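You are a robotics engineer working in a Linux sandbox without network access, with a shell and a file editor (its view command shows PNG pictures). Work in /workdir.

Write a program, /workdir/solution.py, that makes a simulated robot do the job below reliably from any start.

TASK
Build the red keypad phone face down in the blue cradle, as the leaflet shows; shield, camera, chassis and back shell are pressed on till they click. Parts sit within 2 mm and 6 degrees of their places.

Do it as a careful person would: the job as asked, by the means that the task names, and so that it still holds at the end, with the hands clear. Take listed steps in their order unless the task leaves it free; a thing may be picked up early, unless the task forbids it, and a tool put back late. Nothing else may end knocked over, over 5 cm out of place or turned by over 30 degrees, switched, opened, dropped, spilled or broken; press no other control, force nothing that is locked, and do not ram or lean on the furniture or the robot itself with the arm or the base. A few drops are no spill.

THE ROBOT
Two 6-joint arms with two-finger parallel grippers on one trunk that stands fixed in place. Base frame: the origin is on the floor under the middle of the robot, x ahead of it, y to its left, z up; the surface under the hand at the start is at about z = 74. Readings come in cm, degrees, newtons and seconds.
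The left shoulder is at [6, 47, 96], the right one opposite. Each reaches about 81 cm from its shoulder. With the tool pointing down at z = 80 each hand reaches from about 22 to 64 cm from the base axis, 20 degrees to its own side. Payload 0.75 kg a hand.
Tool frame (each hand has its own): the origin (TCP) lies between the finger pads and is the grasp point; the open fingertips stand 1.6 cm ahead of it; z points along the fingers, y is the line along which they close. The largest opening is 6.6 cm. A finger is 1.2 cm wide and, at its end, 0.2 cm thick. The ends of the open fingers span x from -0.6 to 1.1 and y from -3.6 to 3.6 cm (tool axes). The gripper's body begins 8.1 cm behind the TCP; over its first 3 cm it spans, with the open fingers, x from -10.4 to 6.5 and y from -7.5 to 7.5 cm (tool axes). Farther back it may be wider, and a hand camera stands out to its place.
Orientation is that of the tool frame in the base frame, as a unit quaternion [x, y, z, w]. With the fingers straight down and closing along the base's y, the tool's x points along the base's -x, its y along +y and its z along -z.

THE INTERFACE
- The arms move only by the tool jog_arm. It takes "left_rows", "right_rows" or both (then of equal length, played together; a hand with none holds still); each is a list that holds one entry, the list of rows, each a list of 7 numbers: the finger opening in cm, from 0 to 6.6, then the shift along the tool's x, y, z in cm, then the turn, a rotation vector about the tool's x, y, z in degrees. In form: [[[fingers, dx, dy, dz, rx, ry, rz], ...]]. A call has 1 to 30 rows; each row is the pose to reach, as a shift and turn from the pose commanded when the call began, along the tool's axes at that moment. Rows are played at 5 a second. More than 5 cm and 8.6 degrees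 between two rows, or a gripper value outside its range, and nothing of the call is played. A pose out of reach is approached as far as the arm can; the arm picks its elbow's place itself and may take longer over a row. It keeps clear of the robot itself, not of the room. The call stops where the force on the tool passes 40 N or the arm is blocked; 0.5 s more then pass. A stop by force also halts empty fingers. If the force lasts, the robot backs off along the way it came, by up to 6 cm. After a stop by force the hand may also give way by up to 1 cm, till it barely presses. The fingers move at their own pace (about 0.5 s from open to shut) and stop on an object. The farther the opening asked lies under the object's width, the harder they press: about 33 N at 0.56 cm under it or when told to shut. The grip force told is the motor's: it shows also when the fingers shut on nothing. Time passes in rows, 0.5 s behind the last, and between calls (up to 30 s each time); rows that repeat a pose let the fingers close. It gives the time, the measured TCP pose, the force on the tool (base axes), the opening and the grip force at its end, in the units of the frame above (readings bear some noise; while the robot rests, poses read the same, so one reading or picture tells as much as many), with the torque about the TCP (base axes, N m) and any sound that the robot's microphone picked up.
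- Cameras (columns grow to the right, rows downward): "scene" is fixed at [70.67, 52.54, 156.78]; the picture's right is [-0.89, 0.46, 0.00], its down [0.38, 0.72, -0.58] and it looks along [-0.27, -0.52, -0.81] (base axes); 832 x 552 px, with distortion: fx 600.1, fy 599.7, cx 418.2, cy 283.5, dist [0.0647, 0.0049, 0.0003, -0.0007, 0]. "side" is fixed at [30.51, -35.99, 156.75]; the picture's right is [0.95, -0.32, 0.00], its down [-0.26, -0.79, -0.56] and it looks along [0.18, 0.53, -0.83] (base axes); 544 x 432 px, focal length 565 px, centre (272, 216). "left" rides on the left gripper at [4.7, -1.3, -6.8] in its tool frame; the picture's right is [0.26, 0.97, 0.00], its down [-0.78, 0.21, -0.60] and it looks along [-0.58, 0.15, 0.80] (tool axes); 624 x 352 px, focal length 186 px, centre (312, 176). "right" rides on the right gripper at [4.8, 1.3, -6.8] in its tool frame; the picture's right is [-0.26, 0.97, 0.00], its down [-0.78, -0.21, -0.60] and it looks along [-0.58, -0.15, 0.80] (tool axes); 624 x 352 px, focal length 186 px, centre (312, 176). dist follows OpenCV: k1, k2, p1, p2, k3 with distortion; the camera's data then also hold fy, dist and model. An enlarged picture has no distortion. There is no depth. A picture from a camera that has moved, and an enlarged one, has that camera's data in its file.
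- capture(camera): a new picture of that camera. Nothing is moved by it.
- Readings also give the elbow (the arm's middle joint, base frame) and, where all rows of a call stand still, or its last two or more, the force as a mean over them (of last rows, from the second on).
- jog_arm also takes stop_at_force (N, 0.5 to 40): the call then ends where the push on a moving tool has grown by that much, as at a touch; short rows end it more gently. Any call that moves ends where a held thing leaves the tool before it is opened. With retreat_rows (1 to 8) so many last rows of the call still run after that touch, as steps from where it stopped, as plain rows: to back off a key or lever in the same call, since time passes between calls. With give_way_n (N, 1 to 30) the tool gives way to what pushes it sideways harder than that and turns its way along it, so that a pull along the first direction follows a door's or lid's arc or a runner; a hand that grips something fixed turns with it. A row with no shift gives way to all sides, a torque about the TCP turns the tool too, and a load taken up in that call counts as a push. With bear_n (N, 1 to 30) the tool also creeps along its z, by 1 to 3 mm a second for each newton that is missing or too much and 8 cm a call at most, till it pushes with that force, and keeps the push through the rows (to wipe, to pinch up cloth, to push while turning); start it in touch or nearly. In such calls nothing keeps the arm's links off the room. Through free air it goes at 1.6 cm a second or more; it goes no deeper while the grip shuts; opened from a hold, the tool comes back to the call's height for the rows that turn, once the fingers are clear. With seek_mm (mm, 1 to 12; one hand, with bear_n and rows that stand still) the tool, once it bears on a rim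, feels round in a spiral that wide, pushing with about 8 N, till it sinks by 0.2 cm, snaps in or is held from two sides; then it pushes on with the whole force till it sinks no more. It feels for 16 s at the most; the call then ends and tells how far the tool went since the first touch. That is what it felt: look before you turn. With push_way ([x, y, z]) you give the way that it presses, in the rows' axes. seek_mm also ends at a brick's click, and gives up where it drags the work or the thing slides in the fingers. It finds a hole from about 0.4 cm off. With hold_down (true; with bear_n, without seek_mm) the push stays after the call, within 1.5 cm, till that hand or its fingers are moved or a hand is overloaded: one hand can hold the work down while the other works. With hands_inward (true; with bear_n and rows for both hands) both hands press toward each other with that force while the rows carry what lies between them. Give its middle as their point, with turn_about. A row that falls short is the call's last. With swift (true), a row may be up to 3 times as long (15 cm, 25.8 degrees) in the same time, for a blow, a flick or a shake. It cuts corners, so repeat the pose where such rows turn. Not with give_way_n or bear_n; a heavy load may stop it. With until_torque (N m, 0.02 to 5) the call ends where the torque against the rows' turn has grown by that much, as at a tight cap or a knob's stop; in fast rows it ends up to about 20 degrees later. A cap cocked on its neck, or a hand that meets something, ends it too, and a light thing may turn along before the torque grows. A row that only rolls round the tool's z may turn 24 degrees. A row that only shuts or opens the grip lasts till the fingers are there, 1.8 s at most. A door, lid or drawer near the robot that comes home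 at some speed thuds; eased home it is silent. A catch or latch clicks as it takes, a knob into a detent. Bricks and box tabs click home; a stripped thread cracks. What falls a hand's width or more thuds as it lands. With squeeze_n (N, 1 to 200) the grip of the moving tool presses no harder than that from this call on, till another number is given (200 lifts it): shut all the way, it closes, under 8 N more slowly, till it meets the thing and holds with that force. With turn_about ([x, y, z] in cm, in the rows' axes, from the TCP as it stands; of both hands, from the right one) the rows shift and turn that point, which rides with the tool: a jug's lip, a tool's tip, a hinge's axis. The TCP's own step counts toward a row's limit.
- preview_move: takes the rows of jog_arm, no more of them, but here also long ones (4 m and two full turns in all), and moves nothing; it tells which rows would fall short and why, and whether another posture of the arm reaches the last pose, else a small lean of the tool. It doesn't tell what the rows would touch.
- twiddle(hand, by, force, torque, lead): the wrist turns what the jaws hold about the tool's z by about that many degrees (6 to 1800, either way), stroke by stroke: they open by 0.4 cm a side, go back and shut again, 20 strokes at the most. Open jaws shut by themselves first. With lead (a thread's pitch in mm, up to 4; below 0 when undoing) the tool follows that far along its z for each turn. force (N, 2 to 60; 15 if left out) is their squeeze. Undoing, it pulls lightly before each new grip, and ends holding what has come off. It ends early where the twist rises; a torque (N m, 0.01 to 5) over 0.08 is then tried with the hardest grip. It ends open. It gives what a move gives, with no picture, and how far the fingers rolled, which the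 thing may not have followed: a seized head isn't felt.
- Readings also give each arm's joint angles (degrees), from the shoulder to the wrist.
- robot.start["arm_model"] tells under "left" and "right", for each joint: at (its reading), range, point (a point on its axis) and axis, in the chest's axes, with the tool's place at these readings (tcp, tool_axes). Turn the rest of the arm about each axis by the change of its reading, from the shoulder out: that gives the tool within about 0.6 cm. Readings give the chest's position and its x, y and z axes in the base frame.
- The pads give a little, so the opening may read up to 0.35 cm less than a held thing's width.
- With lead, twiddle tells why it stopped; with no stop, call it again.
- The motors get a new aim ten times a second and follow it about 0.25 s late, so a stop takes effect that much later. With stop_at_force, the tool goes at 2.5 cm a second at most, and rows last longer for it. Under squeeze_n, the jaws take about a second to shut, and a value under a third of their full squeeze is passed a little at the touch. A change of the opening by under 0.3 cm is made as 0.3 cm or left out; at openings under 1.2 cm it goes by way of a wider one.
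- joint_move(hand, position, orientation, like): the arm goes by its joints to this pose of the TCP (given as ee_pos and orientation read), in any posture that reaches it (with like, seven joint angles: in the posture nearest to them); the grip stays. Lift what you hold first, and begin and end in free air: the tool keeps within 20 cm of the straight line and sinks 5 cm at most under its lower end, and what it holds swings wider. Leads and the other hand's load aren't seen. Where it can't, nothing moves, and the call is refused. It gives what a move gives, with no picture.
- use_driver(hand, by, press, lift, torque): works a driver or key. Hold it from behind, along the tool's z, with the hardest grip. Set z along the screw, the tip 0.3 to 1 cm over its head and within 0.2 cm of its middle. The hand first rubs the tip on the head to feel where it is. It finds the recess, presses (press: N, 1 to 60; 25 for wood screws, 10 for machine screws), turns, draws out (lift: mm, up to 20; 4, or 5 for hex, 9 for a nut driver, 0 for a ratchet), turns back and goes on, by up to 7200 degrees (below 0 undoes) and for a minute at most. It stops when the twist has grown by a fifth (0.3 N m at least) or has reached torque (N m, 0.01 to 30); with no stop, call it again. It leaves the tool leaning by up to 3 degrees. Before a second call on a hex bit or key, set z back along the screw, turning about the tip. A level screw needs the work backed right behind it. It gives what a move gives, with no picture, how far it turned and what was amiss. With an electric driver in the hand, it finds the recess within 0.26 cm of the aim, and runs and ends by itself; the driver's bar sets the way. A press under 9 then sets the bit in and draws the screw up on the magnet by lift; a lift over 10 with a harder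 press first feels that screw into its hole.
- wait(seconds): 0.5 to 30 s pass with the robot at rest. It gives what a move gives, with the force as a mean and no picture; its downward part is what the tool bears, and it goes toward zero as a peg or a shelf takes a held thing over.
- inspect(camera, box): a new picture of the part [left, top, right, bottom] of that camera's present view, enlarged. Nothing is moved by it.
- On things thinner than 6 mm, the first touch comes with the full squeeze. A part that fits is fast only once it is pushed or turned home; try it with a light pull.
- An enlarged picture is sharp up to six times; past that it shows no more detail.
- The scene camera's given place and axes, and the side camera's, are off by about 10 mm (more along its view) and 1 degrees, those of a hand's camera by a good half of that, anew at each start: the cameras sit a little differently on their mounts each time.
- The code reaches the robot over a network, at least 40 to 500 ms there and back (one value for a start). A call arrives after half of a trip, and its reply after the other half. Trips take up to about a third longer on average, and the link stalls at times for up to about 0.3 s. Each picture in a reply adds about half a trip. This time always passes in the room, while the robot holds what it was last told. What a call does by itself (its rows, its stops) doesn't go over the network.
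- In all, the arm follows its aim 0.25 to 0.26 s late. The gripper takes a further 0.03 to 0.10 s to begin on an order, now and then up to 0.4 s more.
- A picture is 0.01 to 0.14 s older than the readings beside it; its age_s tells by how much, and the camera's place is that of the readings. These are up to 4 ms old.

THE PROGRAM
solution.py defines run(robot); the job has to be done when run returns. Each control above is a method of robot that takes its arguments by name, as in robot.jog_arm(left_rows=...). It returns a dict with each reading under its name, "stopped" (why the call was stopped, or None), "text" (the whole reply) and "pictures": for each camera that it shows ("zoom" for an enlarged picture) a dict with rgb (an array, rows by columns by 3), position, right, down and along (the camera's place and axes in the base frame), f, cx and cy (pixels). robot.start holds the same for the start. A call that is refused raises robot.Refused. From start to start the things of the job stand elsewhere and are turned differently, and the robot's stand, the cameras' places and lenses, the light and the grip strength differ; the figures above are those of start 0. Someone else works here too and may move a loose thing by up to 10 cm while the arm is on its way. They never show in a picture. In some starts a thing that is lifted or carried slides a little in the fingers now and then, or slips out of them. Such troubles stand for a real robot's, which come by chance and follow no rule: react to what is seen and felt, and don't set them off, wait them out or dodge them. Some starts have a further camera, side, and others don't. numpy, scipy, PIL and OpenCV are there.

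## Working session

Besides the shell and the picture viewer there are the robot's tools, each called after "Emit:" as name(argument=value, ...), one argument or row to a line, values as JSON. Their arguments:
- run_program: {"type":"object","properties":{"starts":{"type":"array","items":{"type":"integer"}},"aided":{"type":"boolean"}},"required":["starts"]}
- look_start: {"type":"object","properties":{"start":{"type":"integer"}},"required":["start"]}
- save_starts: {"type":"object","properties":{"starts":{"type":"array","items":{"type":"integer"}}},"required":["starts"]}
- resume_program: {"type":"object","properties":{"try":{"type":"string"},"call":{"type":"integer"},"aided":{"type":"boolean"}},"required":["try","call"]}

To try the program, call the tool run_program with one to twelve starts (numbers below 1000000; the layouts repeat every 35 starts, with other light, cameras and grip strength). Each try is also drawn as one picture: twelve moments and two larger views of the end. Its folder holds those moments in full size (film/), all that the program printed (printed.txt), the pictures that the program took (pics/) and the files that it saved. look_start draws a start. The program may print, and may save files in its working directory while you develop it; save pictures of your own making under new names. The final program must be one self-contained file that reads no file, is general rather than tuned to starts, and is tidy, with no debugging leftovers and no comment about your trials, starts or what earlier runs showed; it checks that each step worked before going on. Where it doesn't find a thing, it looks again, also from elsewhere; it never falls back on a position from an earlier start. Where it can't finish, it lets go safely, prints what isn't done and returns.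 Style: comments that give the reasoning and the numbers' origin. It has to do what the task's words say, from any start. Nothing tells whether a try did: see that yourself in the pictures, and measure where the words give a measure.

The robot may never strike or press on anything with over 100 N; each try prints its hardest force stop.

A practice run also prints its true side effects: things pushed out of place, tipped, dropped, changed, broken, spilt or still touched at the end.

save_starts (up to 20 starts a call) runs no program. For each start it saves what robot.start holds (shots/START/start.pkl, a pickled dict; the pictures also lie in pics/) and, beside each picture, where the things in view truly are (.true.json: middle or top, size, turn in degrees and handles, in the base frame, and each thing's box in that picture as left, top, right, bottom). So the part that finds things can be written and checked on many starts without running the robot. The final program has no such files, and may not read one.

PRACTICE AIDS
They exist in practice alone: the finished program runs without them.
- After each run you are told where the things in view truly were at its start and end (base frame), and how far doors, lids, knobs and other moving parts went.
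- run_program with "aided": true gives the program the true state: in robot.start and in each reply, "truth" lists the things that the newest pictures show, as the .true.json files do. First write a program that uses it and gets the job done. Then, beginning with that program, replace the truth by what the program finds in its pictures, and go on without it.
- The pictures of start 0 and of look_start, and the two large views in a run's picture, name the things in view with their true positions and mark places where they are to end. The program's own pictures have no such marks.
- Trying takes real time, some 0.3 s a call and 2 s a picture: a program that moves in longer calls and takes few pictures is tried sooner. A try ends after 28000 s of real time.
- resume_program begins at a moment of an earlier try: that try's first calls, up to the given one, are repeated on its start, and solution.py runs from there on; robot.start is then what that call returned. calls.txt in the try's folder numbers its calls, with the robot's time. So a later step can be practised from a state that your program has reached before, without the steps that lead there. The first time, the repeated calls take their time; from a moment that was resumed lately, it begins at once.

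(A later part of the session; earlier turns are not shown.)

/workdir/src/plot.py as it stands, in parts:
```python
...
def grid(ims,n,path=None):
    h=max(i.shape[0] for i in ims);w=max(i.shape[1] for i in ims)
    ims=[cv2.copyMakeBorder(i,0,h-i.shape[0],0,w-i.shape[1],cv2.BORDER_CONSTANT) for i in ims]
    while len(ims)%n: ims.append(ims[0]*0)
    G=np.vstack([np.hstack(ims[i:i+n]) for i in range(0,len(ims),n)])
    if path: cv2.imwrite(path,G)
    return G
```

```bash
cd /workdir && cat src/b_models.py src/c_vision.py
```

```text
from a_geometry import *

# ------------------------------------------------------------------ models
# Sizes are in cm, measured in enlarged hand-camera pictures from several sides. Each part's origin is under
# its middle, with x toward the phone's top. The scene's origin is on the table under the cradle's middle.

# Colour of a level face in the usual light, how far its brightness may stray (metal mirrors the room),
# and how far its tint may stray if that is more than usual (the board is speckled with solder).
PAINTS = {
    "table": ((151, 152, 147), 0.35), "mat": ((128, 150, 165), 0.3), "blue": ((52, 81, 140), 0.3),
    "red": ((137, 47, 42), 0.3), "green": ((48, 85, 55), 0.3, 0.27), "grey": ((75, 77, 79), 0.3),
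    "black": ((33, 33, 33), 0.45), "chip": ((38, 39, 39), 0.4), "key": ((59, 60, 60), 0.4),
    "finger": ((38, 38, 38), 0.5), "white": ((203, 200, 190), 0.3), "label": ((187, 185, 180), 0.3),
    "yellow": ((187, 156, 32), 0.3), "gold": ((168, 123, 45), 0.35), "orange": ((163, 119, 16), 0.4),
    "brass": ((142, 106, 39), 0.6), "steel": ((135, 134, 127), 0.7), "guide": ((108, 110, 108), 0.6),
    "glass": ((69, 84, 94), 0.4), "scarlet": ((157, 44, 38), 0.3), "leaf": ((41, 115, 55), 0.3),
    "azure": ((47, 89, 164), 0.35), "hole": ((50, 58, 65), 0.8), "lens": ((33, 33, 37), 0.7)}
SIDES = (1, -1)
MAT, STAND, FILM = 0.4, 1.1, 0.003
# The low blocks on the mats that the parts are laid out on: x, y, length, width.
STANDS = {"housing": (6.5, 10.0, 12.6, 4.2), "display": (-6.0, 26.8, 5.2, 2.8), "keypad": (-6.0, 10.0, 4.4, 3.2),
          "earpiece": (-6.0, 20.75, 1.1, 0.7), "microphone": (-6.0, -18.45, 0.9, 0.7), "board": (6.5, -10.0, 11.6, 3.5),
          "shield": (-6.0, -13.35, 2.0, 1.4), "camera": (4.55, -26.25, 1.4, 0.7), "buzzer": (-6.0, -8.25, 1.4, 0.7),
          "chassis": (6.5, 19.0, 12.6, 4.2), "loudspeaker": (4.5, 26.8, 2.2, 0.8), "lamp": (-6.0, 16.05, 1.4, 0.7),
          "battery": (-6.0, -24.2, 5.6, 2.4), "shell": (6.5, -19.0, 12.6, 4.2)}


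def block(x, y, long, wide, bottom, top, paint, corner=0, **more):
    return prism(oblong(x, y, long, wide, corner), bottom, top, paint, **more)


def disc(x, y, across, bottom, top, paint, **more):
    return prism(circle(x, y, across), bottom, top, paint, **more)


def patch(x, y, long, wide, height, paint, **more):
    return marking(oblong(x, y, long, wide), height, paint, **more)


def spot(x, y, across, height, paint, **more):
    return marking(circle(x, y, across), height, paint, **more)


def frame(outer, inner, bottom, top, paint, **more):
    """A wall between two outlines, as convex pieces."""
    return [prism(np.array([outer[k - 1], outer[k], inner[k], inner[k - 1]]), bottom, top, paint, **more)
            for k in range(len(outer))]


def fence(x, y, long, wide, bottom, top, paint, thick=0.16):
    outer = oblong(x, y, long + 2 * thick, wide + 2 * thick)
    return frame(outer, oblong(x, y, long, wide), bottom, top, paint, trust=0.3)


def ring(x, y, across, bottom, top, paint):
    return frame(circle(x, y, across + 0.32), circle(x, y, across), bottom, top, paint, trust=0.3)


def bench():
    top = 1.39
    solids = [block(0, 0, 16.36, 8.75, 0, top, "blue", 0.57),
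              marking(np.array([[8.08, 0], [7.13, 0.92], [7.13, -0.92]]), top, "white")]
    for a in SIDES:
        solids += [block(a * 6.52, 0, 0.49, 3.2, top, top + 0.36, "guide", trust=0.1),
                   block(1.98, a * 18.22, 23.56, 23.57, 0, MAT, "mat", 0.8),
                   disc(-1.3, a * 7.4, 0.57, MAT, MAT + 0.07, "steel"),
                   disc(12.84, a * 29.04, 0.57, MAT, MAT + 0.07, "steel")]
        for b in SIDES:
            solids += [block(a * 4.61, b * 3.03, 1.21, 0.46, top, top + 0.36, "guide", trust=0.1),
                       disc(a * 7.43, b * 3.6, 0.56, top, top + 0.09, "steel")]
    return solids + [block(*stand, MAT, STAND, "mat", trust=0.15) for stand in STANDS.values()]


def housing():
    floor = 0.13
    return [*frame(oblong(0, 0, 12.4, 5.4, 0.69), oblong(0, 0, 12.0, 5.0, 0.5), 0, 0.35, "red"),
            *frame(oblong(0, 0, 12.0, 5.0), oblong(-2.9, 0, 3.8, 4.0), 0, floor, "red"),
            patch(2.0, 0, 4.47, 3.48, floor, "glass", trust=0.3),
            *fence(2.01, 0, 5.1, 4.1, floor, floor + 0.2, "red"),
            *fence(5.28, 0, 1.0, 1.9, floor, floor + 0.2, "red"),
            *fence(-5.57, 0, 0.8, 1.3, floor, floor + 0.2, "red"),
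            *[patch(5.3, 0.2 * k, 0.4, 0.1, floor, "key") for k in range(-2, 3)],
            spot(-5.59, 0, 0.1, floor, "key"),
            *[solid for x, y in ((5.4, 1.92), (-5.4, 1.82)) for solid in (
                disc(x, y, 0.6, floor, 0.59, "red", trust=0.3),
                prism(circle(x, y, 0.34), 0.6, 1.0, "red", circle(x, y, 0.15), trust=0.1))],
            *[block(a * 4.85, b * 2.45, 0.6, 0.16, floor, 0.59, "red", trust=0.1) for a in SIDES for b in SIDES],
            *[block(a * 5.95, -1.3, 0.16, 0.5, floor, 0.6, "red", trust=0.1) for a in SIDES]]


def display():
    top = 0.41
    return [block(0, 0, 5.0, 4.0, 0, top, "steel"), patch(-1.85, 0, 1.3, 2.2, top, "orange"),
            patch(1.0, 0, 1.21, 2.61, top, "label", trust=0.3)]


def keypad():
    top, dots = 0.56, {(2, 1): "scarlet", (2, -1): "leaf"}
    return [block(0, 0, 4.2, 4.4, 0.17, top, "white"), block(0, 0, 3.7, 3.9, 0, 0.15, "key", trust=0),
            *[spot(0.75 * i, 1.3 * j, 0.4, top, dots.get((i, j), "key"))
              for i in range(-2, 3) for j in (-1, 0, 1)]]


def earpiece():
    top = 0.4
    return [block(0, 0, 0.9, 1.8, 0, top, "black"), patch(0, 0, 0.62, 0.91, top, "steel"),
            *[patch(0, a * 0.68, 0.62, 0.18, top, "gold") for a in SIDES]]


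def microphone():
    top = 0.39
    return [block(0, 0, 0.7, 1.2, 0, top, "azure"), spot(0, 0, 0.44, top, "gold")]


def board():
    top = 0.09
    holes = ((5.43, 1.92), (-5.41, 1.81))
    return [block(0, 0, 11.4, 4.7, 0, top, "green"),
            *[solid for x, y in holes for solid in (
                spot(x, y, 0.6, top, "gold"), spot(x, y, 0.38, top + FILM, "hole", trust=0))],
            *fence(4.83, 0.0, 1.27, 1.28, top, top + 0.18, "black", 0.11),
            *ring(-4.71, -1.3, 1.28, top, top + 0.17, "black"),
            prism(oblong(-2.79, 0, 1.47, 2.28), top, top + 0.24, "chip", oblong(-2.83, 0, 1.36, 2.13)),
            block(0.71, 0, 2.63, 1.82, top, top + 0.35, "steel", trust=0.5),
            block(-5.44, 0, 0.55, 0.75, top, top + 0.3, "steel", trust=0.3),
            block(3.22, -0.89, 0.39, 1.19, top, top + 0.31, "black", trust=0.3),
            *[patch(3.16, -0.9 + 0.35 * k, 0.34, 0.23, top + 0.34, "gold", trust=0.5) for k in (-1, 0, 1)]]


def shield():
    top = 0.36
    return [block(0, 0, 1.8, 2.6, 0, top, "steel"),
            *[spot(a * 0.5, 0.6 * k, 0.1, top, "black") for a in SIDES for k in (-1.5, -0.5, 0.5, 1.5)]]


def camera():
    body, top = 0.54, 0.98
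    return [block(0, 0, 1.2, 1.2, 0, body, "black"), disc(0, 0, 0.81, body, top - 0.1, "black"),
            disc(0, 0, 0.68, top - 0.1, top, "black", trust=0.3), spot(0, 0, 0.67, top, "steel", trust=0.5),
            spot(0, 0, 0.49, top + FILM, "lens", trust=0.5)]


def buzzer():
    top = 0.32
    return [disc(0, 0, 1.19, 0, top, "brass"), spot(0, 0, 0.83, top, "chip")]


def chassis():
    top = 0.92
    return [block(0, 0, 12.4, 5.4, 0, top, "grey", 0.69), patch(4.81, 0, 1.49, 1.5, top, "hole", trust=0.3),
            patch(0.21, 0, 3.61, 3.01, top, "label"),
            *[patch(2.97, -0.85 + 0.35 * k, 0.32, 0.21, top, "gold") for k in (-1, 0, 1)],
            *fence(0.41, 0, 5.5, 3.7, top, top + 0.13, "grey"),
            *ring(4.7, 1.61, 1.3, top, top + 0.18, "grey"), *ring(-4.29, 0, 2.1, top, top + 0.17, "grey"),
            *[block(x, a * 2.45, 0.6, 0.15, top, top + 0.2, "grey", trust=0.1) for x in (3.42, -4.02) for a in SIDES]]


def loudspeaker():
    top = 0.49
    return [disc(0, 0, 2.0, 0, top, "black"), spot(0, 0, 1.25, top, "steel")]


def lamp():
    top = 0.53
    return [disc(0, 0, 1.2, 0, top, "white"), spot(0, 0, 0.48, top, "yellow")]


def battery():
    top = 0.52
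    return [block(0, 0, 5.4, 3.6, 0, top, "yellow"), patch(2.45, 0, 0.4, 3.51, top, "chip"),
            patch(-1.98, 0, 0.8, 2.76, top, "label"),
            *[patch(2.52, -0.85 + 0.35 * k, 0.36, 0.23, top + FILM, "gold", trust=0.5) for k in (-1, 0, 1)]]


def shell():
    top = 0.75
    return [block(0, 0, 12.4, 5.4, 0, top, "red", 0.7), spot(4.73, 1.62, 0.74, top, "label"),
            spot(4.83, 0, 1.12, top, "steel"), spot(4.82, 0, 0.84, top + FILM, "chip"),
            *[patch(-4.3 + 0.3 * k, 0, 0.1, wide, top, "key")
              for k, wide in zip(range(-2, 3), (1.0, 1.6, 1.8, 1.6, 1.0))]]


def finger(side=1):
    """The finger on that side of the tool's y axis, in the tool's frame, with the jaws shut."""
    def section(z):
        back = 1.6 - z
        far, near = -0.18 - 0.36 * back, 0.82 + 0.2 * back
        inner, outer = -0.006 + 0.1 * back, 0.16 + 0.44 * back
        return vector([far, near, near, far], side * np.array([inner, inner, outer, outer]), z)
    return [Solid(section(-2.5), section(1.6), "finger"), Solid(section(-6.0), section(-2.5), "finger", trust=0)]
from a_geometry import *
from b_models import *

# ------------------------------------------------------------------ vision


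def tones(rgb):
    """Log colours as (brightness, two tints). Exposure and colour cast only add a constant to them,
    and shade changes mainly the first; the tints, which are steadier, count 2.5 times."""
    mix = np.array([[1 / 3, 1 / 3, 1 / 3], [1.25, 0, -1.25], [-0.72, 1.44, -0.72]], np.float32)
    return np.log(np.asarray(rgb, np.float32) + 12) @ mix.T


PAINT_NAMES = list(PAINTS)
PAINT_TONES = tones([PAINTS[name][0] for name in PAINT_NAMES])
PAINT_SLACK = np.array([(*PAINTS[name][1:], 0.13)[:2] for name in PAINT_NAMES])


def shaded(paints, upward):
    """Expected tones of painted faces: the light comes from above, so walls look about 0.65 as bright."""
    expected = PAINT_TONES[paints]
    expected[..., 0] += 0.42 * (np.clip(upward, -0.5, 1) - 1)
    return expected


class Picture:
    def __init__(self, shot, whole=True):
        self.rgb, self.whole = shot["rgb"], whole
        self.f, self.centre = shot["f"], np.array([shot["cx"], shot["cy"]]) - 0.5
        self.size = np.array(self.rgb.shape[1::-1])
        axes = Rotation.from_matrix(np.c_[shot["right"], shot["down"], shot["along"]]).as_matrix()
        self.read_pose = pose(axes, shot["position"])
        self.soft = cv2.GaussianBlur(self.rgb.astype(np.float32), (0, 0), 0.7)

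    def pixels(self, points):
        """Where points, given in the camera's frame, show."""
        return self.centre + self.f * points[..., :2] / np.maximum(points[..., 2:], 1e-3)

    def rays(self, pixels):
        return np.c_[(pixels - self.centre) / self.f, np.ones(len(pixels))]

    def inside(self, pixels, border=0):
        return np.all((pixels >= border) & (pixels <= self.size - 1 - border), -1)

    def colours(self, pixels):
        pixels = pixels.astype(np.float32)
        if not pixels.size:
            return np.zeros(pixels.shape[:-1] + (3,), np.float32)
        return cv2.remap(self.soft, pixels[..., 0], pixels[..., 1], cv2.INTER_LINEAR, borderMode=cv2.BORDER_REPLICATE)


class Hits:
    """What rays from the camera meet first: depth, thing, solid, paint and the face's normal."""

    def __init__(self, things, camera, rays):
        n = len(rays)
        self.depth, self.normal = np.full(n, np.inf), np.tile(UP, (n, 1))
        self.thing, self.solid = np.full(n, -1), np.full(n, -1)
        self.paint = np.full(n, PAINT_NAMES.index("table"))
        directions = unit(rays)
        for k, thing in enumerate(things):
            view = inverse(thing.pose) @ camera
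            eye, R = view[:3, 3], view[:3, :3]
            middles = (thing.middles - eye) @ R
            # A ray can only hit a solid whose bounding sphere it meets.
            near = (directions @ middles.T) ** 2 >= np.sum(middles ** 2, 1) - thing.radii ** 2
            for j in np.flatnonzero(near.any(0)):
                solid, which = thing.solids[j], np.flatnonzero(near[:, j])
                depth, face = solid.pierce(eye, rays[which] @ R.T)
                first = depth < self.depth[which]
                which = which[first]
                self.depth[which], self.thing[which], self.solid[which] = depth[first], k, j
                self.paint[which] = PAINT_NAMES.index(solid.paint)
                self.normal[which] = solid.normals[face[first]] @ thing.pose[:3, :3].T
        self.tones = shaded(self.paint, self.normal[:, 2])


class Edges:
    """Points on the edges that a picture should show, each with the colour step expected across it."""

    def __init__(self, picture, camera, things, used, spacing=6.0, most=500):
        self.picture = picture
        found = [self._spread(things[k], k, camera, spacing, most) for k in used]
        self.thing, self.solid, self.point, self.way = map(np.concatenate, zip(*found))
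        self.project(camera, things)
        n = len(self.thing)
        sides = np.vstack([self.pixel + side * self.across for side in (-1.3, 1.3, -3.0, 3.0)])
        hits = Hits(things, camera, picture.rays(sides))
        depth, tone = hits.depth.reshape(4, n), hits.tones.reshape(4, n, 3)
        own = ((hits.thing.reshape(4, n) == self.thing) & (hits.solid.reshape(4, n) == self.solid))[:2]
        margin = 0.05 + 6 * self.seen[:, 2] / picture.f
        in_view = own.any(0) & (depth[:2].min(0) > self.seen[:, 2] - margin)
        self.step = tone[1] - tone[0]
        self.slack = PAINT_SLACK[hits.paint, 0].reshape(4, n)[:2].max(0)
        # Next to another edge the step is smeared: there it counts less.
        crowded = length(tone[2] - tone[0]) + length(tone[3] - tone[1])
        trust = np.array([things[k].solids[j].trust for k, j in zip(self.thing, self.solid)])
        self.weight = trust * np.clip(length(self.step), 0, 1) * np.where(crowded > 0.5 * length(self.step), 0.3, 1)
        self.keep(in_view & (length(self.step) > 0.2) & (trust > 0))

    def _spread(self, thing, k, camera, spacing, most):
        picture, view = self.picture, inverse(camera) @ thing.pose
        ends = carry(view, thing.ends)
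        facing = np.einsum("efi,ei->ef", thing.edge_normals @ view[:3, :3].T, ends[:, 0]) < 0
        shown = np.where(thing.smooth, facing[:, 0] != facing[:, 1], facing.any(1))
        # Cut each edge to the picture's four borders.
        lo, hi = (4 - picture.centre) / picture.f, (picture.size - 5 - picture.centre) / picture.f
        inward = ends @ np.array([[1, 0, -lo[0]], [-1, 0, hi[0]], [0, 1, -lo[1]], [0, -1, hi[1]]]).T
        a, b = inward[:, 0], inward[:, 1]
        cut = a / np.where(a == b, 1e-9, a - b)
        first, last = np.where(a < 0, cut, 0).max(1), np.where(b < 0, cut, 1).min(1)
        shown &= (first < last) & ~((a < 0) & (b < 0)).any(1)
        span = ends[:, 1] - ends[:, 0]
        pixels = length(picture.pixels(ends[:, 0] + last[:, None] * span)
                        - picture.pixels(ends[:, 0] + first[:, None] * span)) * shown
        total = np.cumsum(pixels)
        # Small things get closer points, so that their short edges have some.
        spacing = max(min(spacing, max(total[-1] / 120, 2.0)), total[-1] / most)
        marks = np.arange(spacing / 2, total[-1], spacing)
        edge = np.searchsorted(total, marks)
        along = last[edge] - (last - first)[edge] * (total[edge] - marks) / pixels[edge]
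        way = thing.ends[edge, 1] - thing.ends[edge, 0]
        return np.full(len(edge), k), thing.edge_solid[edge], thing.ends[edge, 0] + along[:, None] * way, unit(way)

    def keep(self, which):
        for name, value in vars(self).items():
            if isinstance(value, np.ndarray):
                setattr(self, name, value[which])

    def project(self, camera, things):
        poses = np.array([thing.pose for thing in things])[self.thing]
        self.world = np.einsum("nij,nj->ni", poses[:, :3, :3], self.point) + poses[:, :3, 3]
        self.seen = carry(inverse(camera), self.world)
        self.pixel = self.picture.pixels(self.seen)
        way = np.einsum("nij,nj->ni", poses[:, :3, :3], self.way) @ camera[:3, :3]
        tangent = unit(self.picture.pixels(self.seen + 0.01 * way) - self.pixel)
        self.across = np.c_[tangent[:, 1], -tangent[:, 0]]
        # Pixels that the edge moves across itself for 1 cm of the point's motion along each scene axis.
        depth = self.seen[:, 2:]
        gain = np.c_[self.across, -np.sum(self.across * self.seen[:, :2], 1, keepdims=True) / depth]
        self.gain = (gain * self.picture.f / depth) @ camera[:3, :3].T

    def leverage(self, about):
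        """Pixels across for a nudge (cm and degrees) of the points about a place."""
        return np.c_[self.gain, np.cross(self.world - about, self.gain) * np.pi / 180]

    def likeness(self, step):
        """1 where a colour step is the expected one, 0 where it is absent or another one."""
        expected = np.broadcast_to(self.step[:, None], step.shape).copy()
        slack = self.slack[:, None]
        expected[..., 0] = np.clip(step[..., 0], expected[..., 0] - slack, expected[..., 0] + slack)
        power = np.maximum(np.sum(expected ** 2, -1), 0.04)
        share = np.sum(step * expected, -1) / power
        aside = np.sum((step - share[..., None] * expected) ** 2, -1) / power
        return np.clip(1.8 * share, 0, 1) * np.clip(2.6 - share, 0.15, 1) * np.exp(-3 * aside)

    def search(self, reach):
        """Candidates for each edge within reach pixels: their offsets and how well they match."""
        offsets = np.arange(-reach - 2, reach + 3)
        line = self.pixel[:, None] + offsets[:, None] * self.across[:, None]
        tangent = np.c_[-self.across[:, 1], self.across[:, 0]][:, None]
        colour = sum(self.picture.colours(line + t * tangent) for t in (-1.2, 0, 1.2)) / 3
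        tone = tones(colour)
        match = self.likeness(tone[:, 4:] - tone[:, :-4])
        slope = length(colour[:, 2:] - colour[:, :-2])
        before, here, after = slope[:, :-2], slope[:, 1:-1], slope[:, 2:]
        peak = (here >= before) & (here > after) & self.picture.inside(line[:, 2:-2], 2)
        fine = np.clip((after - before) / (2 * np.maximum(2 * here - before - after, 1e-3)), -0.5, 0.5)
        match = match * peak * np.clip(here / 8, 0, 1)
        best = np.argsort(-match, 1)[:, :4]
        return np.take_along_axis(offsets[2:-2] + fine, best, 1), np.take_along_axis(match, best, 1)
```

```bash
cd /workdir && ls runs/045_start2107/pics | awk -F_ '$1>=1100 && $1<=1260' | grep png | tr '\n' ' '; echo; sed -n 1120,1230p runs/045_start2107/calls.txt | cut -c1-150; cat src/pv.py
```

```text
1103_right.png 1104_zoom.png 1106_right.png 1107_zoom.png 1122_right.png 1123_zoom.png 1136_right.png 1137_zoom.png 1143_right.png 1144_zoom.png 1149_left.png 1150_zoom.png 1152_left.png 1153_zoom.png 1161_left.png 1162_zoom.png 1164_left.png 1165_zoom.png 1167_left.png 1168_zoom.png 1172_left.png 1173_zoom.png 1180_left.png 1181_zoom.png 1185_left.png 1186_zoom.png 1188_left.png 1189_zoom.png 1201_left.png 1202_zoom.png 1204_left.png 1205_zoom.png 1207_left.png 1208_zoom.png 1220_left.png 1221_zoom.png 1223_left.png 1224_zoom.png 1226_left.png 1227_zoom.png 1233_left.png 1234_zoom.png 1242_left.png 1243_zoom.png 1250_left.png 1251_zoom.png 1253_left.png 1254_left.png 1255_zoom.png 1256_left.png 1257_zoom.png 1258_left.png 1259_zoom.png 1260_left.png 
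1120 1516.1 s jog_arm
1121 1516.3 s capture
1122 1516.6 s inspect
1123 1518.7 s jog_arm
1124 1518.9 s capture
1125 1519.2 s inspect
1126 1521.4 s jog_arm
1127 1522.7 s jog_arm
1128 1523.8 s jog_arm
1129 1524.8 s jog_arm
1130 1525.9 s jog_arm
1131 1527.4 s jog_arm
1132 1528.6 s wait
1133 1531.0 s jog_arm
1134 1531.9 s jog_arm
1135 1533.1 s wait
1136 1534.8 s jog_arm
1137 1535.0 s capture
1138 1535.6 s inspect
1139 1541.9 s jog_arm
1140 1542.1 s capture
1141 1542.4 s inspect
1142 1544.7 s jog_arm
1143 1544.9 s capture
1144 1545.2 s inspect
1145 1547.1 s jog_arm
1146 1548.1 s jog_arm
1147 1549.1 s jog_arm
1148 1550.0 s jog_arm
1149 1550.9 s jog_arm
1150 1551.8 s jog_arm
1151 1552.8 s jog_arm
1152 1553.7 s jog_arm
1153 1555.2 s jog_arm
1154 1557.1 s wait
1155 1558.8 s jog_arm
1156 1559.0 s capture
1157 1559.3 s inspect
1158 1565.6 s jog_arm
1159 1565.8 s capture
1160 1566.1 s inspect
1161 1568.4 s jog_arm
1162 1568.6 s capture
1163 1568.9 s inspect
1164 1570.7 s jog_arm
1165 1572.3 s jog_arm
1166 1573.5 s jog_arm
1167 1574.6 s jog_arm
1168 1576.1 s jog_arm
1169 1576.3 s capture
1170 1576.6 s inspect
1171 1578.5 s jog_arm
1172 1579.9 s jog_arm
1173 1581.6 s jog_arm
1174 1583.0 s jog_arm
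1175 1583.9 s jog_arm
1176 1585.0 s jog_arm
1177 1586.0 s jog_arm
1178 1586.2 s capture
1179 1586.5 s inspect
1180 1588.3 s jog_arm
1181 1589.5 s wait
1182 1591.8 s jog_arm
1183 1593.0 s jog_arm
1184 1594.2 s wait
1185 1594.4 s capture
1186 1594.7 s inspect
1187 1597.5 s jog_arm
1188 1597.7 s capture
1189 1598.2 s capture
1190 1598.7 s inspect
1191 1600.0 s capture
1192 1600.3 s inspect
1193 1601.5 s capture
1194 1601.8 s inspect
1195 1602.9 s capture
1196 1603.2 s inspect
1197 1609.8 s jog_arm
1198 1616.6 s jog_arm
1199 1618.1 s jog_arm
1200 1618.3 s capture
1201 1618.6 s inspect
1202 1621.0 s jog_arm
1203 1621.2 s capture
1204 1621.5 s inspect
1205 1623.4 s jog_arm
1206 1624.8 s jog_arm
1207 1626.7 s jog_arm
1208 1627.9 s jog_arm
1209 1629.5 s jog_arm
1210 1631.4 s wait
1211 1633.2 s jog_arm
1212 1633.4 s capture
1213 1633.7 s inspect
1214 1638.0 s jog_arm
1215 1638.2 s capture
1216 1638.5 s inspect
1217 1640.6 s jog_arm
1218 1640.8 s capture
1219 1641.1 s inspect
1220 1642.9 s jog_arm
1221 1643.8 s jog_arm
1222 1644.7 s jog_arm
1223 1644.9 s capture
1224 1645.2 s inspect
1225 1646.8 s jog_arm
1226 1647.9 s jog_arm
1227 1649.2 s jog_arm
1228 1650.7 s jog_arm
1229 1651.9 s wait
1230 1654.2 s jog_arm
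# pv.py RUN N.. : sheet of a try's own pictures -> v/a.png
import sys,cv2,glob; sys.path.insert(0,'/workdir/src')
from plot import grid
ims=[]
for n in sys.argv[2:]:
    f=glob.glob(f'/workdir/runs/{sys.argv[1]}/pics/{int(n):03}_*.png')[0]
    ims.append(cv2.putText(cv2.resize(cv2.imread(f),(468,264),interpolation=cv2.INTER_AREA),n,(4,16),0,.55,(0,255,255)))
grid(ims,3,'/workdir/v/a.png')
```

```bash
cd /workdir && python3 src/pv.py 045_start2107 1104 1107 1123 1137 1143 1144 1149 1150 1153 1162 1165 1168 1173 1181 1185 1186 1188 1189
```

```text
(no output)
```

View /workdir/v/a.png

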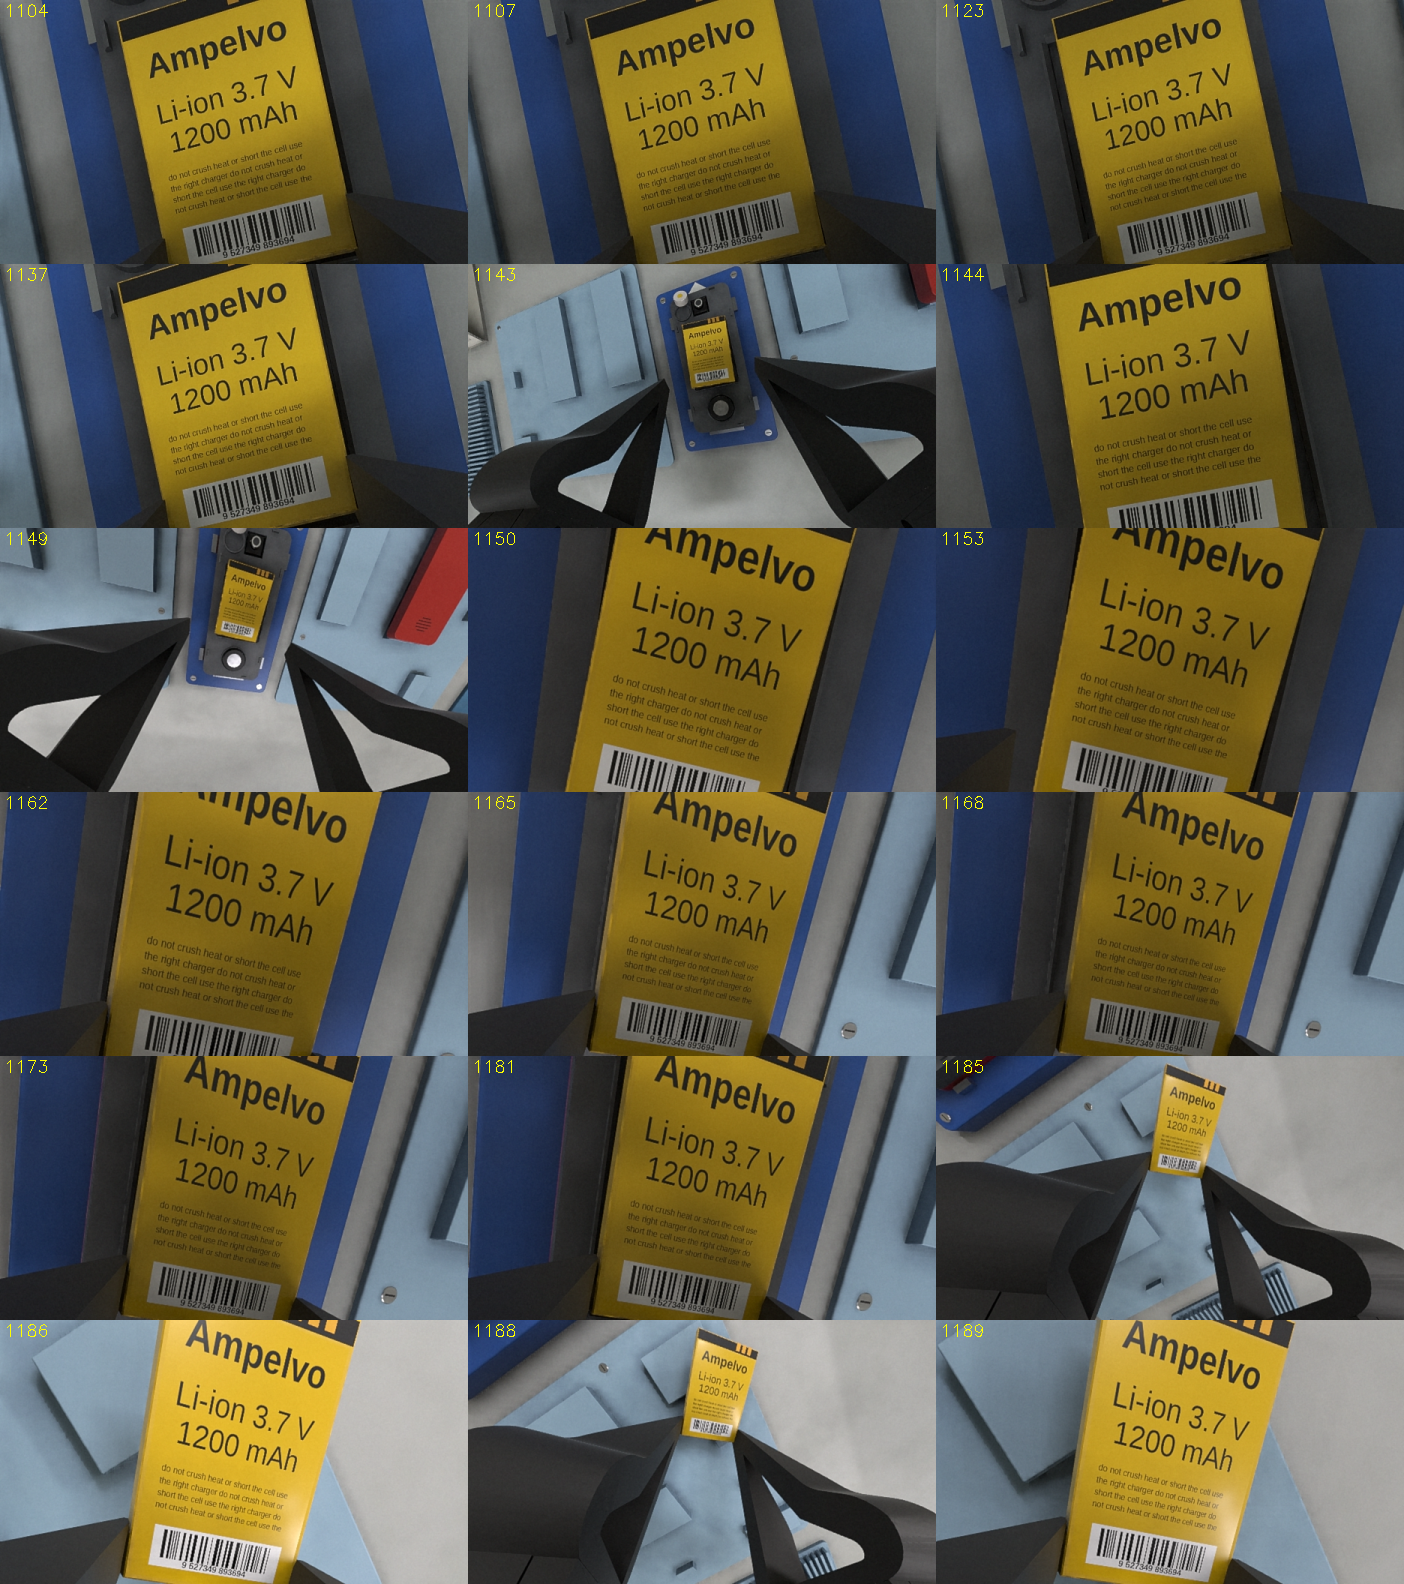

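```bash
cd /workdir && ls runs/045_start2107/pics | awk -F_ '$1>=1020 && $1<=1103' | grep png | tr '\n' ' '; cat > /tmp/crop.py <<'EOF'
import sys,cv2,glob; sys.path.insert(0,'/workdir/src')
from plot import grid
ims=[]
for n in sys.argv[2:]:
    f=glob.glob(f'/workdir/runs/{sys.argv[1]}/pics/{int(n):03}_*.png')[0]
    im=cv2.imread(f)[:220,180:440]
    ims.append(cv2.putText(cv2.resize(im,None,fx=1.8,fy=1.8,interpolation=cv2.INTER_CUBIC),n,(4,16),0,.55,(0,255,255)))
grid(ims,3,'/workdir/v/a.png')
EOF
python3 /tmp/crop.py 045_start2107 1103 1106 1122 1136 1143 1149
```

```text
1022_right.png 1023_zoom.png 1025_right.png 1026_zoom.png 1029_right.png 1030_zoom.png 1042_right.png 1043_zoom.png 1053_right.png 1054_zoom.png 1056_right.png 1057_zoom.png 1061_right.png 1062_zoom.png 1074_right.png 1075_zoom.png 1088_right.png 1089_zoom.png 1103_right.png 
```

View /workdir/v/a.png

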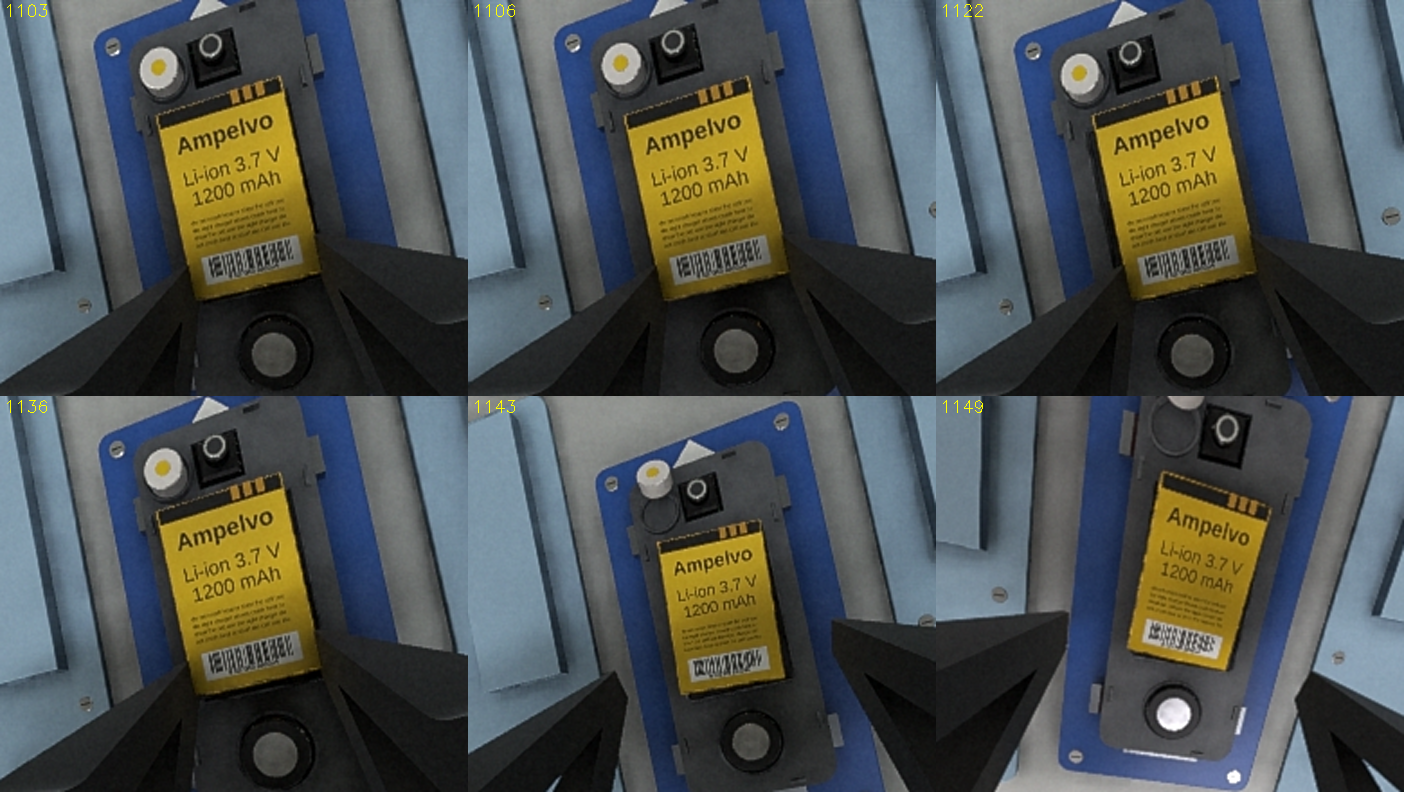

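```bash
cd /workdir && ls runs/045_start2107/pics | awk -F_ '$1>=1250' | grep png | tr '\n' ' '; tail -n 135 runs/045_start2107/calls.txt | awk '{printf "%s:%s:%s ", $1,$2,substr($4,1,4)}'; ls runs/045_start2107; ls runs/045_start2107/film
```

```text
1250_left.png 1251_zoom.png 1253_left.png 1254_left.png 1255_zoom.png 1256_left.png 1257_zoom.png 1258_left.png 1259_zoom.png 1260_left.png 1261_zoom.png 1265_right.png 1266_zoom.png 1268_right.png 1269_zoom.png 1277_right.png 1278_zoom.png 1280_right.png 1281_zoom.png 1283_right.png 1284_zoom.png 1288_right.png 1289_zoom.png 1298_right.png 1299_zoom.png 1304_left.png 1305_zoom.png 1308_left.png 1309_zoom.png 1323_left.png 1324_zoom.png 1326_left.png 1327_zoom.png 1329_left.png 1330_zoom.png 1334_left.png 1335_zoom.png 1349_left.png 1350_zoom.png 1353_left.png 1354_zoom.png 1367_left.png 1368_zoom.png 1370_left.png 1371_left.png 1372_zoom.png 1173:1581.6:jog_ 1174:1583.0:jog_ 1175:1583.9:jog_ 1176:1585.0:jog_ 1177:1586.0:jog_ 1178:1586.2:capt 1179:1586.5:insp 1180:1588.3:jog_ 1181:1589.5:wait 1182:1591.8:jog_ 1183:1593.0:jog_ 1184:1594.2:wait 1185:1594.4:capt 1186:1594.7:insp 1187:1597.5:jog_ 1188:1597.7:capt 1189:1598.2:capt 1190:1598.7:insp 1191:1600.0:capt 1192:1600.3:insp 1193:1601.5:capt 1194:1601.8:insp 1195:1602.9:capt 1196:1603.2:insp 1197:1609.8:jog_ 1198:1616.6:jog_ 1199:1618.1:jog_ 1200:1618.3:capt 1201:1618.6:insp 1202:1621.0:jog_ 1203:1621.2:capt 1204:1621.5:insp 1205:1623.4:jog_ 1206:1624.8:jog_ 1207:1626.7:jog_ 1208:1627.9:jog_ 1209:1629.5:jog_ 1210:1631.4:wait 1211:1633.2:jog_ 1212:1633.4:capt 1213:1633.7:insp 1214:1638.0:jog_ 1215:1638.2:capt 1216:1638.5:insp 1217:1640.6:jog_ 1218:1640.8:capt 1219:1641.1:insp 1220:1642.9:jog_ 1221:1643.8:jog_ 1222:1644.7:jog_ 1223:1644.9:capt 1224:1645.2:insp 1225:1646.8:jog_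 1226:1647.9:jog_ 1227:1649.2:jog_ 1228:1650.7:jog_ 1229:1651.9:wait 1230:1654.2:jog_ 1231:1655.5:jog_ 1232:1656.8:wait 1233:1657.0:capt 1234:1657.2:insp 1235:1664.7:jog_ 1236:1666.1:jog_ 1237:1672.8:jog_ 1238:1674.3:jog_ 1239:1674.5:capt 1240:1674.8:insp 1241:1677.2:jog_ 1242:1677.4:capt 1243:1677.7:insp 1244:1680.7:jog_ 1245:1682.5:jog_ 1246:1683.6:jog_ 1247:1684.5:jog_ 1248:1685.7:jog_ 1249:1687.0:jog_ 1250:1688.3:jog_ 1251:1689.2:jog_ 1252:1690.4:jog_ 1253:1691.5:jog_ 1254:1692.5:jog_ 1255:1694.4:wait 1256:1696.1:jog_ 1257:1696.3:capt 1258:1696.6:insp 1259:1698.8:jog_ 1260:1699.0:capt 1261:1699.3:insp 1262:1701.7:jog_ 1263:1701.9:capt 1264:1702.2:insp 1265:1703.8:jog_ 1266:1704.9:jog_ 1267:1706.0:jog_ 1268:1706.2:capt 1269:1706.5:insp 1270:1708.3:jog_ 1271:1709.3:jog_ 1272:1710.2:jog_ 1273:1711.1:jog_ 1274:1712.5:jog_ 1275:1713.6:jog_ 1276:1714.5:jog_ 1277:1715.7:jog_ 1278:1717.1:jog_ 1279:1718.3:wait 1280:1720.6:jog_ 1281:1722.1:jog_ 1282:1723.3:wait 1283:1723.5:capt 1284:1723.8:insp 1285:1731.3:jog_ 1286:1736.8:jog_ 1287:1737.0:capt 1288:1737.3:insp 1289:1740.1:jog_ 1290:1741.2:jog_ 1291:1742.4:jog_ 1292:1744.0:jog_ 1293:1745.2:jog_ 1294:1747.3:jog_ 1295:1749.4:jog_ 1296:1751.5:jog_ 1297:1753.0:jog_ 1298:1755.1:jog_ 1299:1756.2:jog_ 1300:1757.4:wait 1301:1757.6:capt 1302:1757.9:insp 1303:1760.4:jog_ 1304:1760.6:capt 1305:1761.1:capt 1306:1761.5:insp 1307:1768.5:jog_ calls.txt
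film
film.png
pics
printed.txt
solution.py
00_0s.png
01_54s.png
02_110s.png
03_174s.png
04_270s.png
05_414s.png
06_639s.png
07_797s.png
08_990s.png
09_1227s.png
10_1513s.png
11_1769s.png
```

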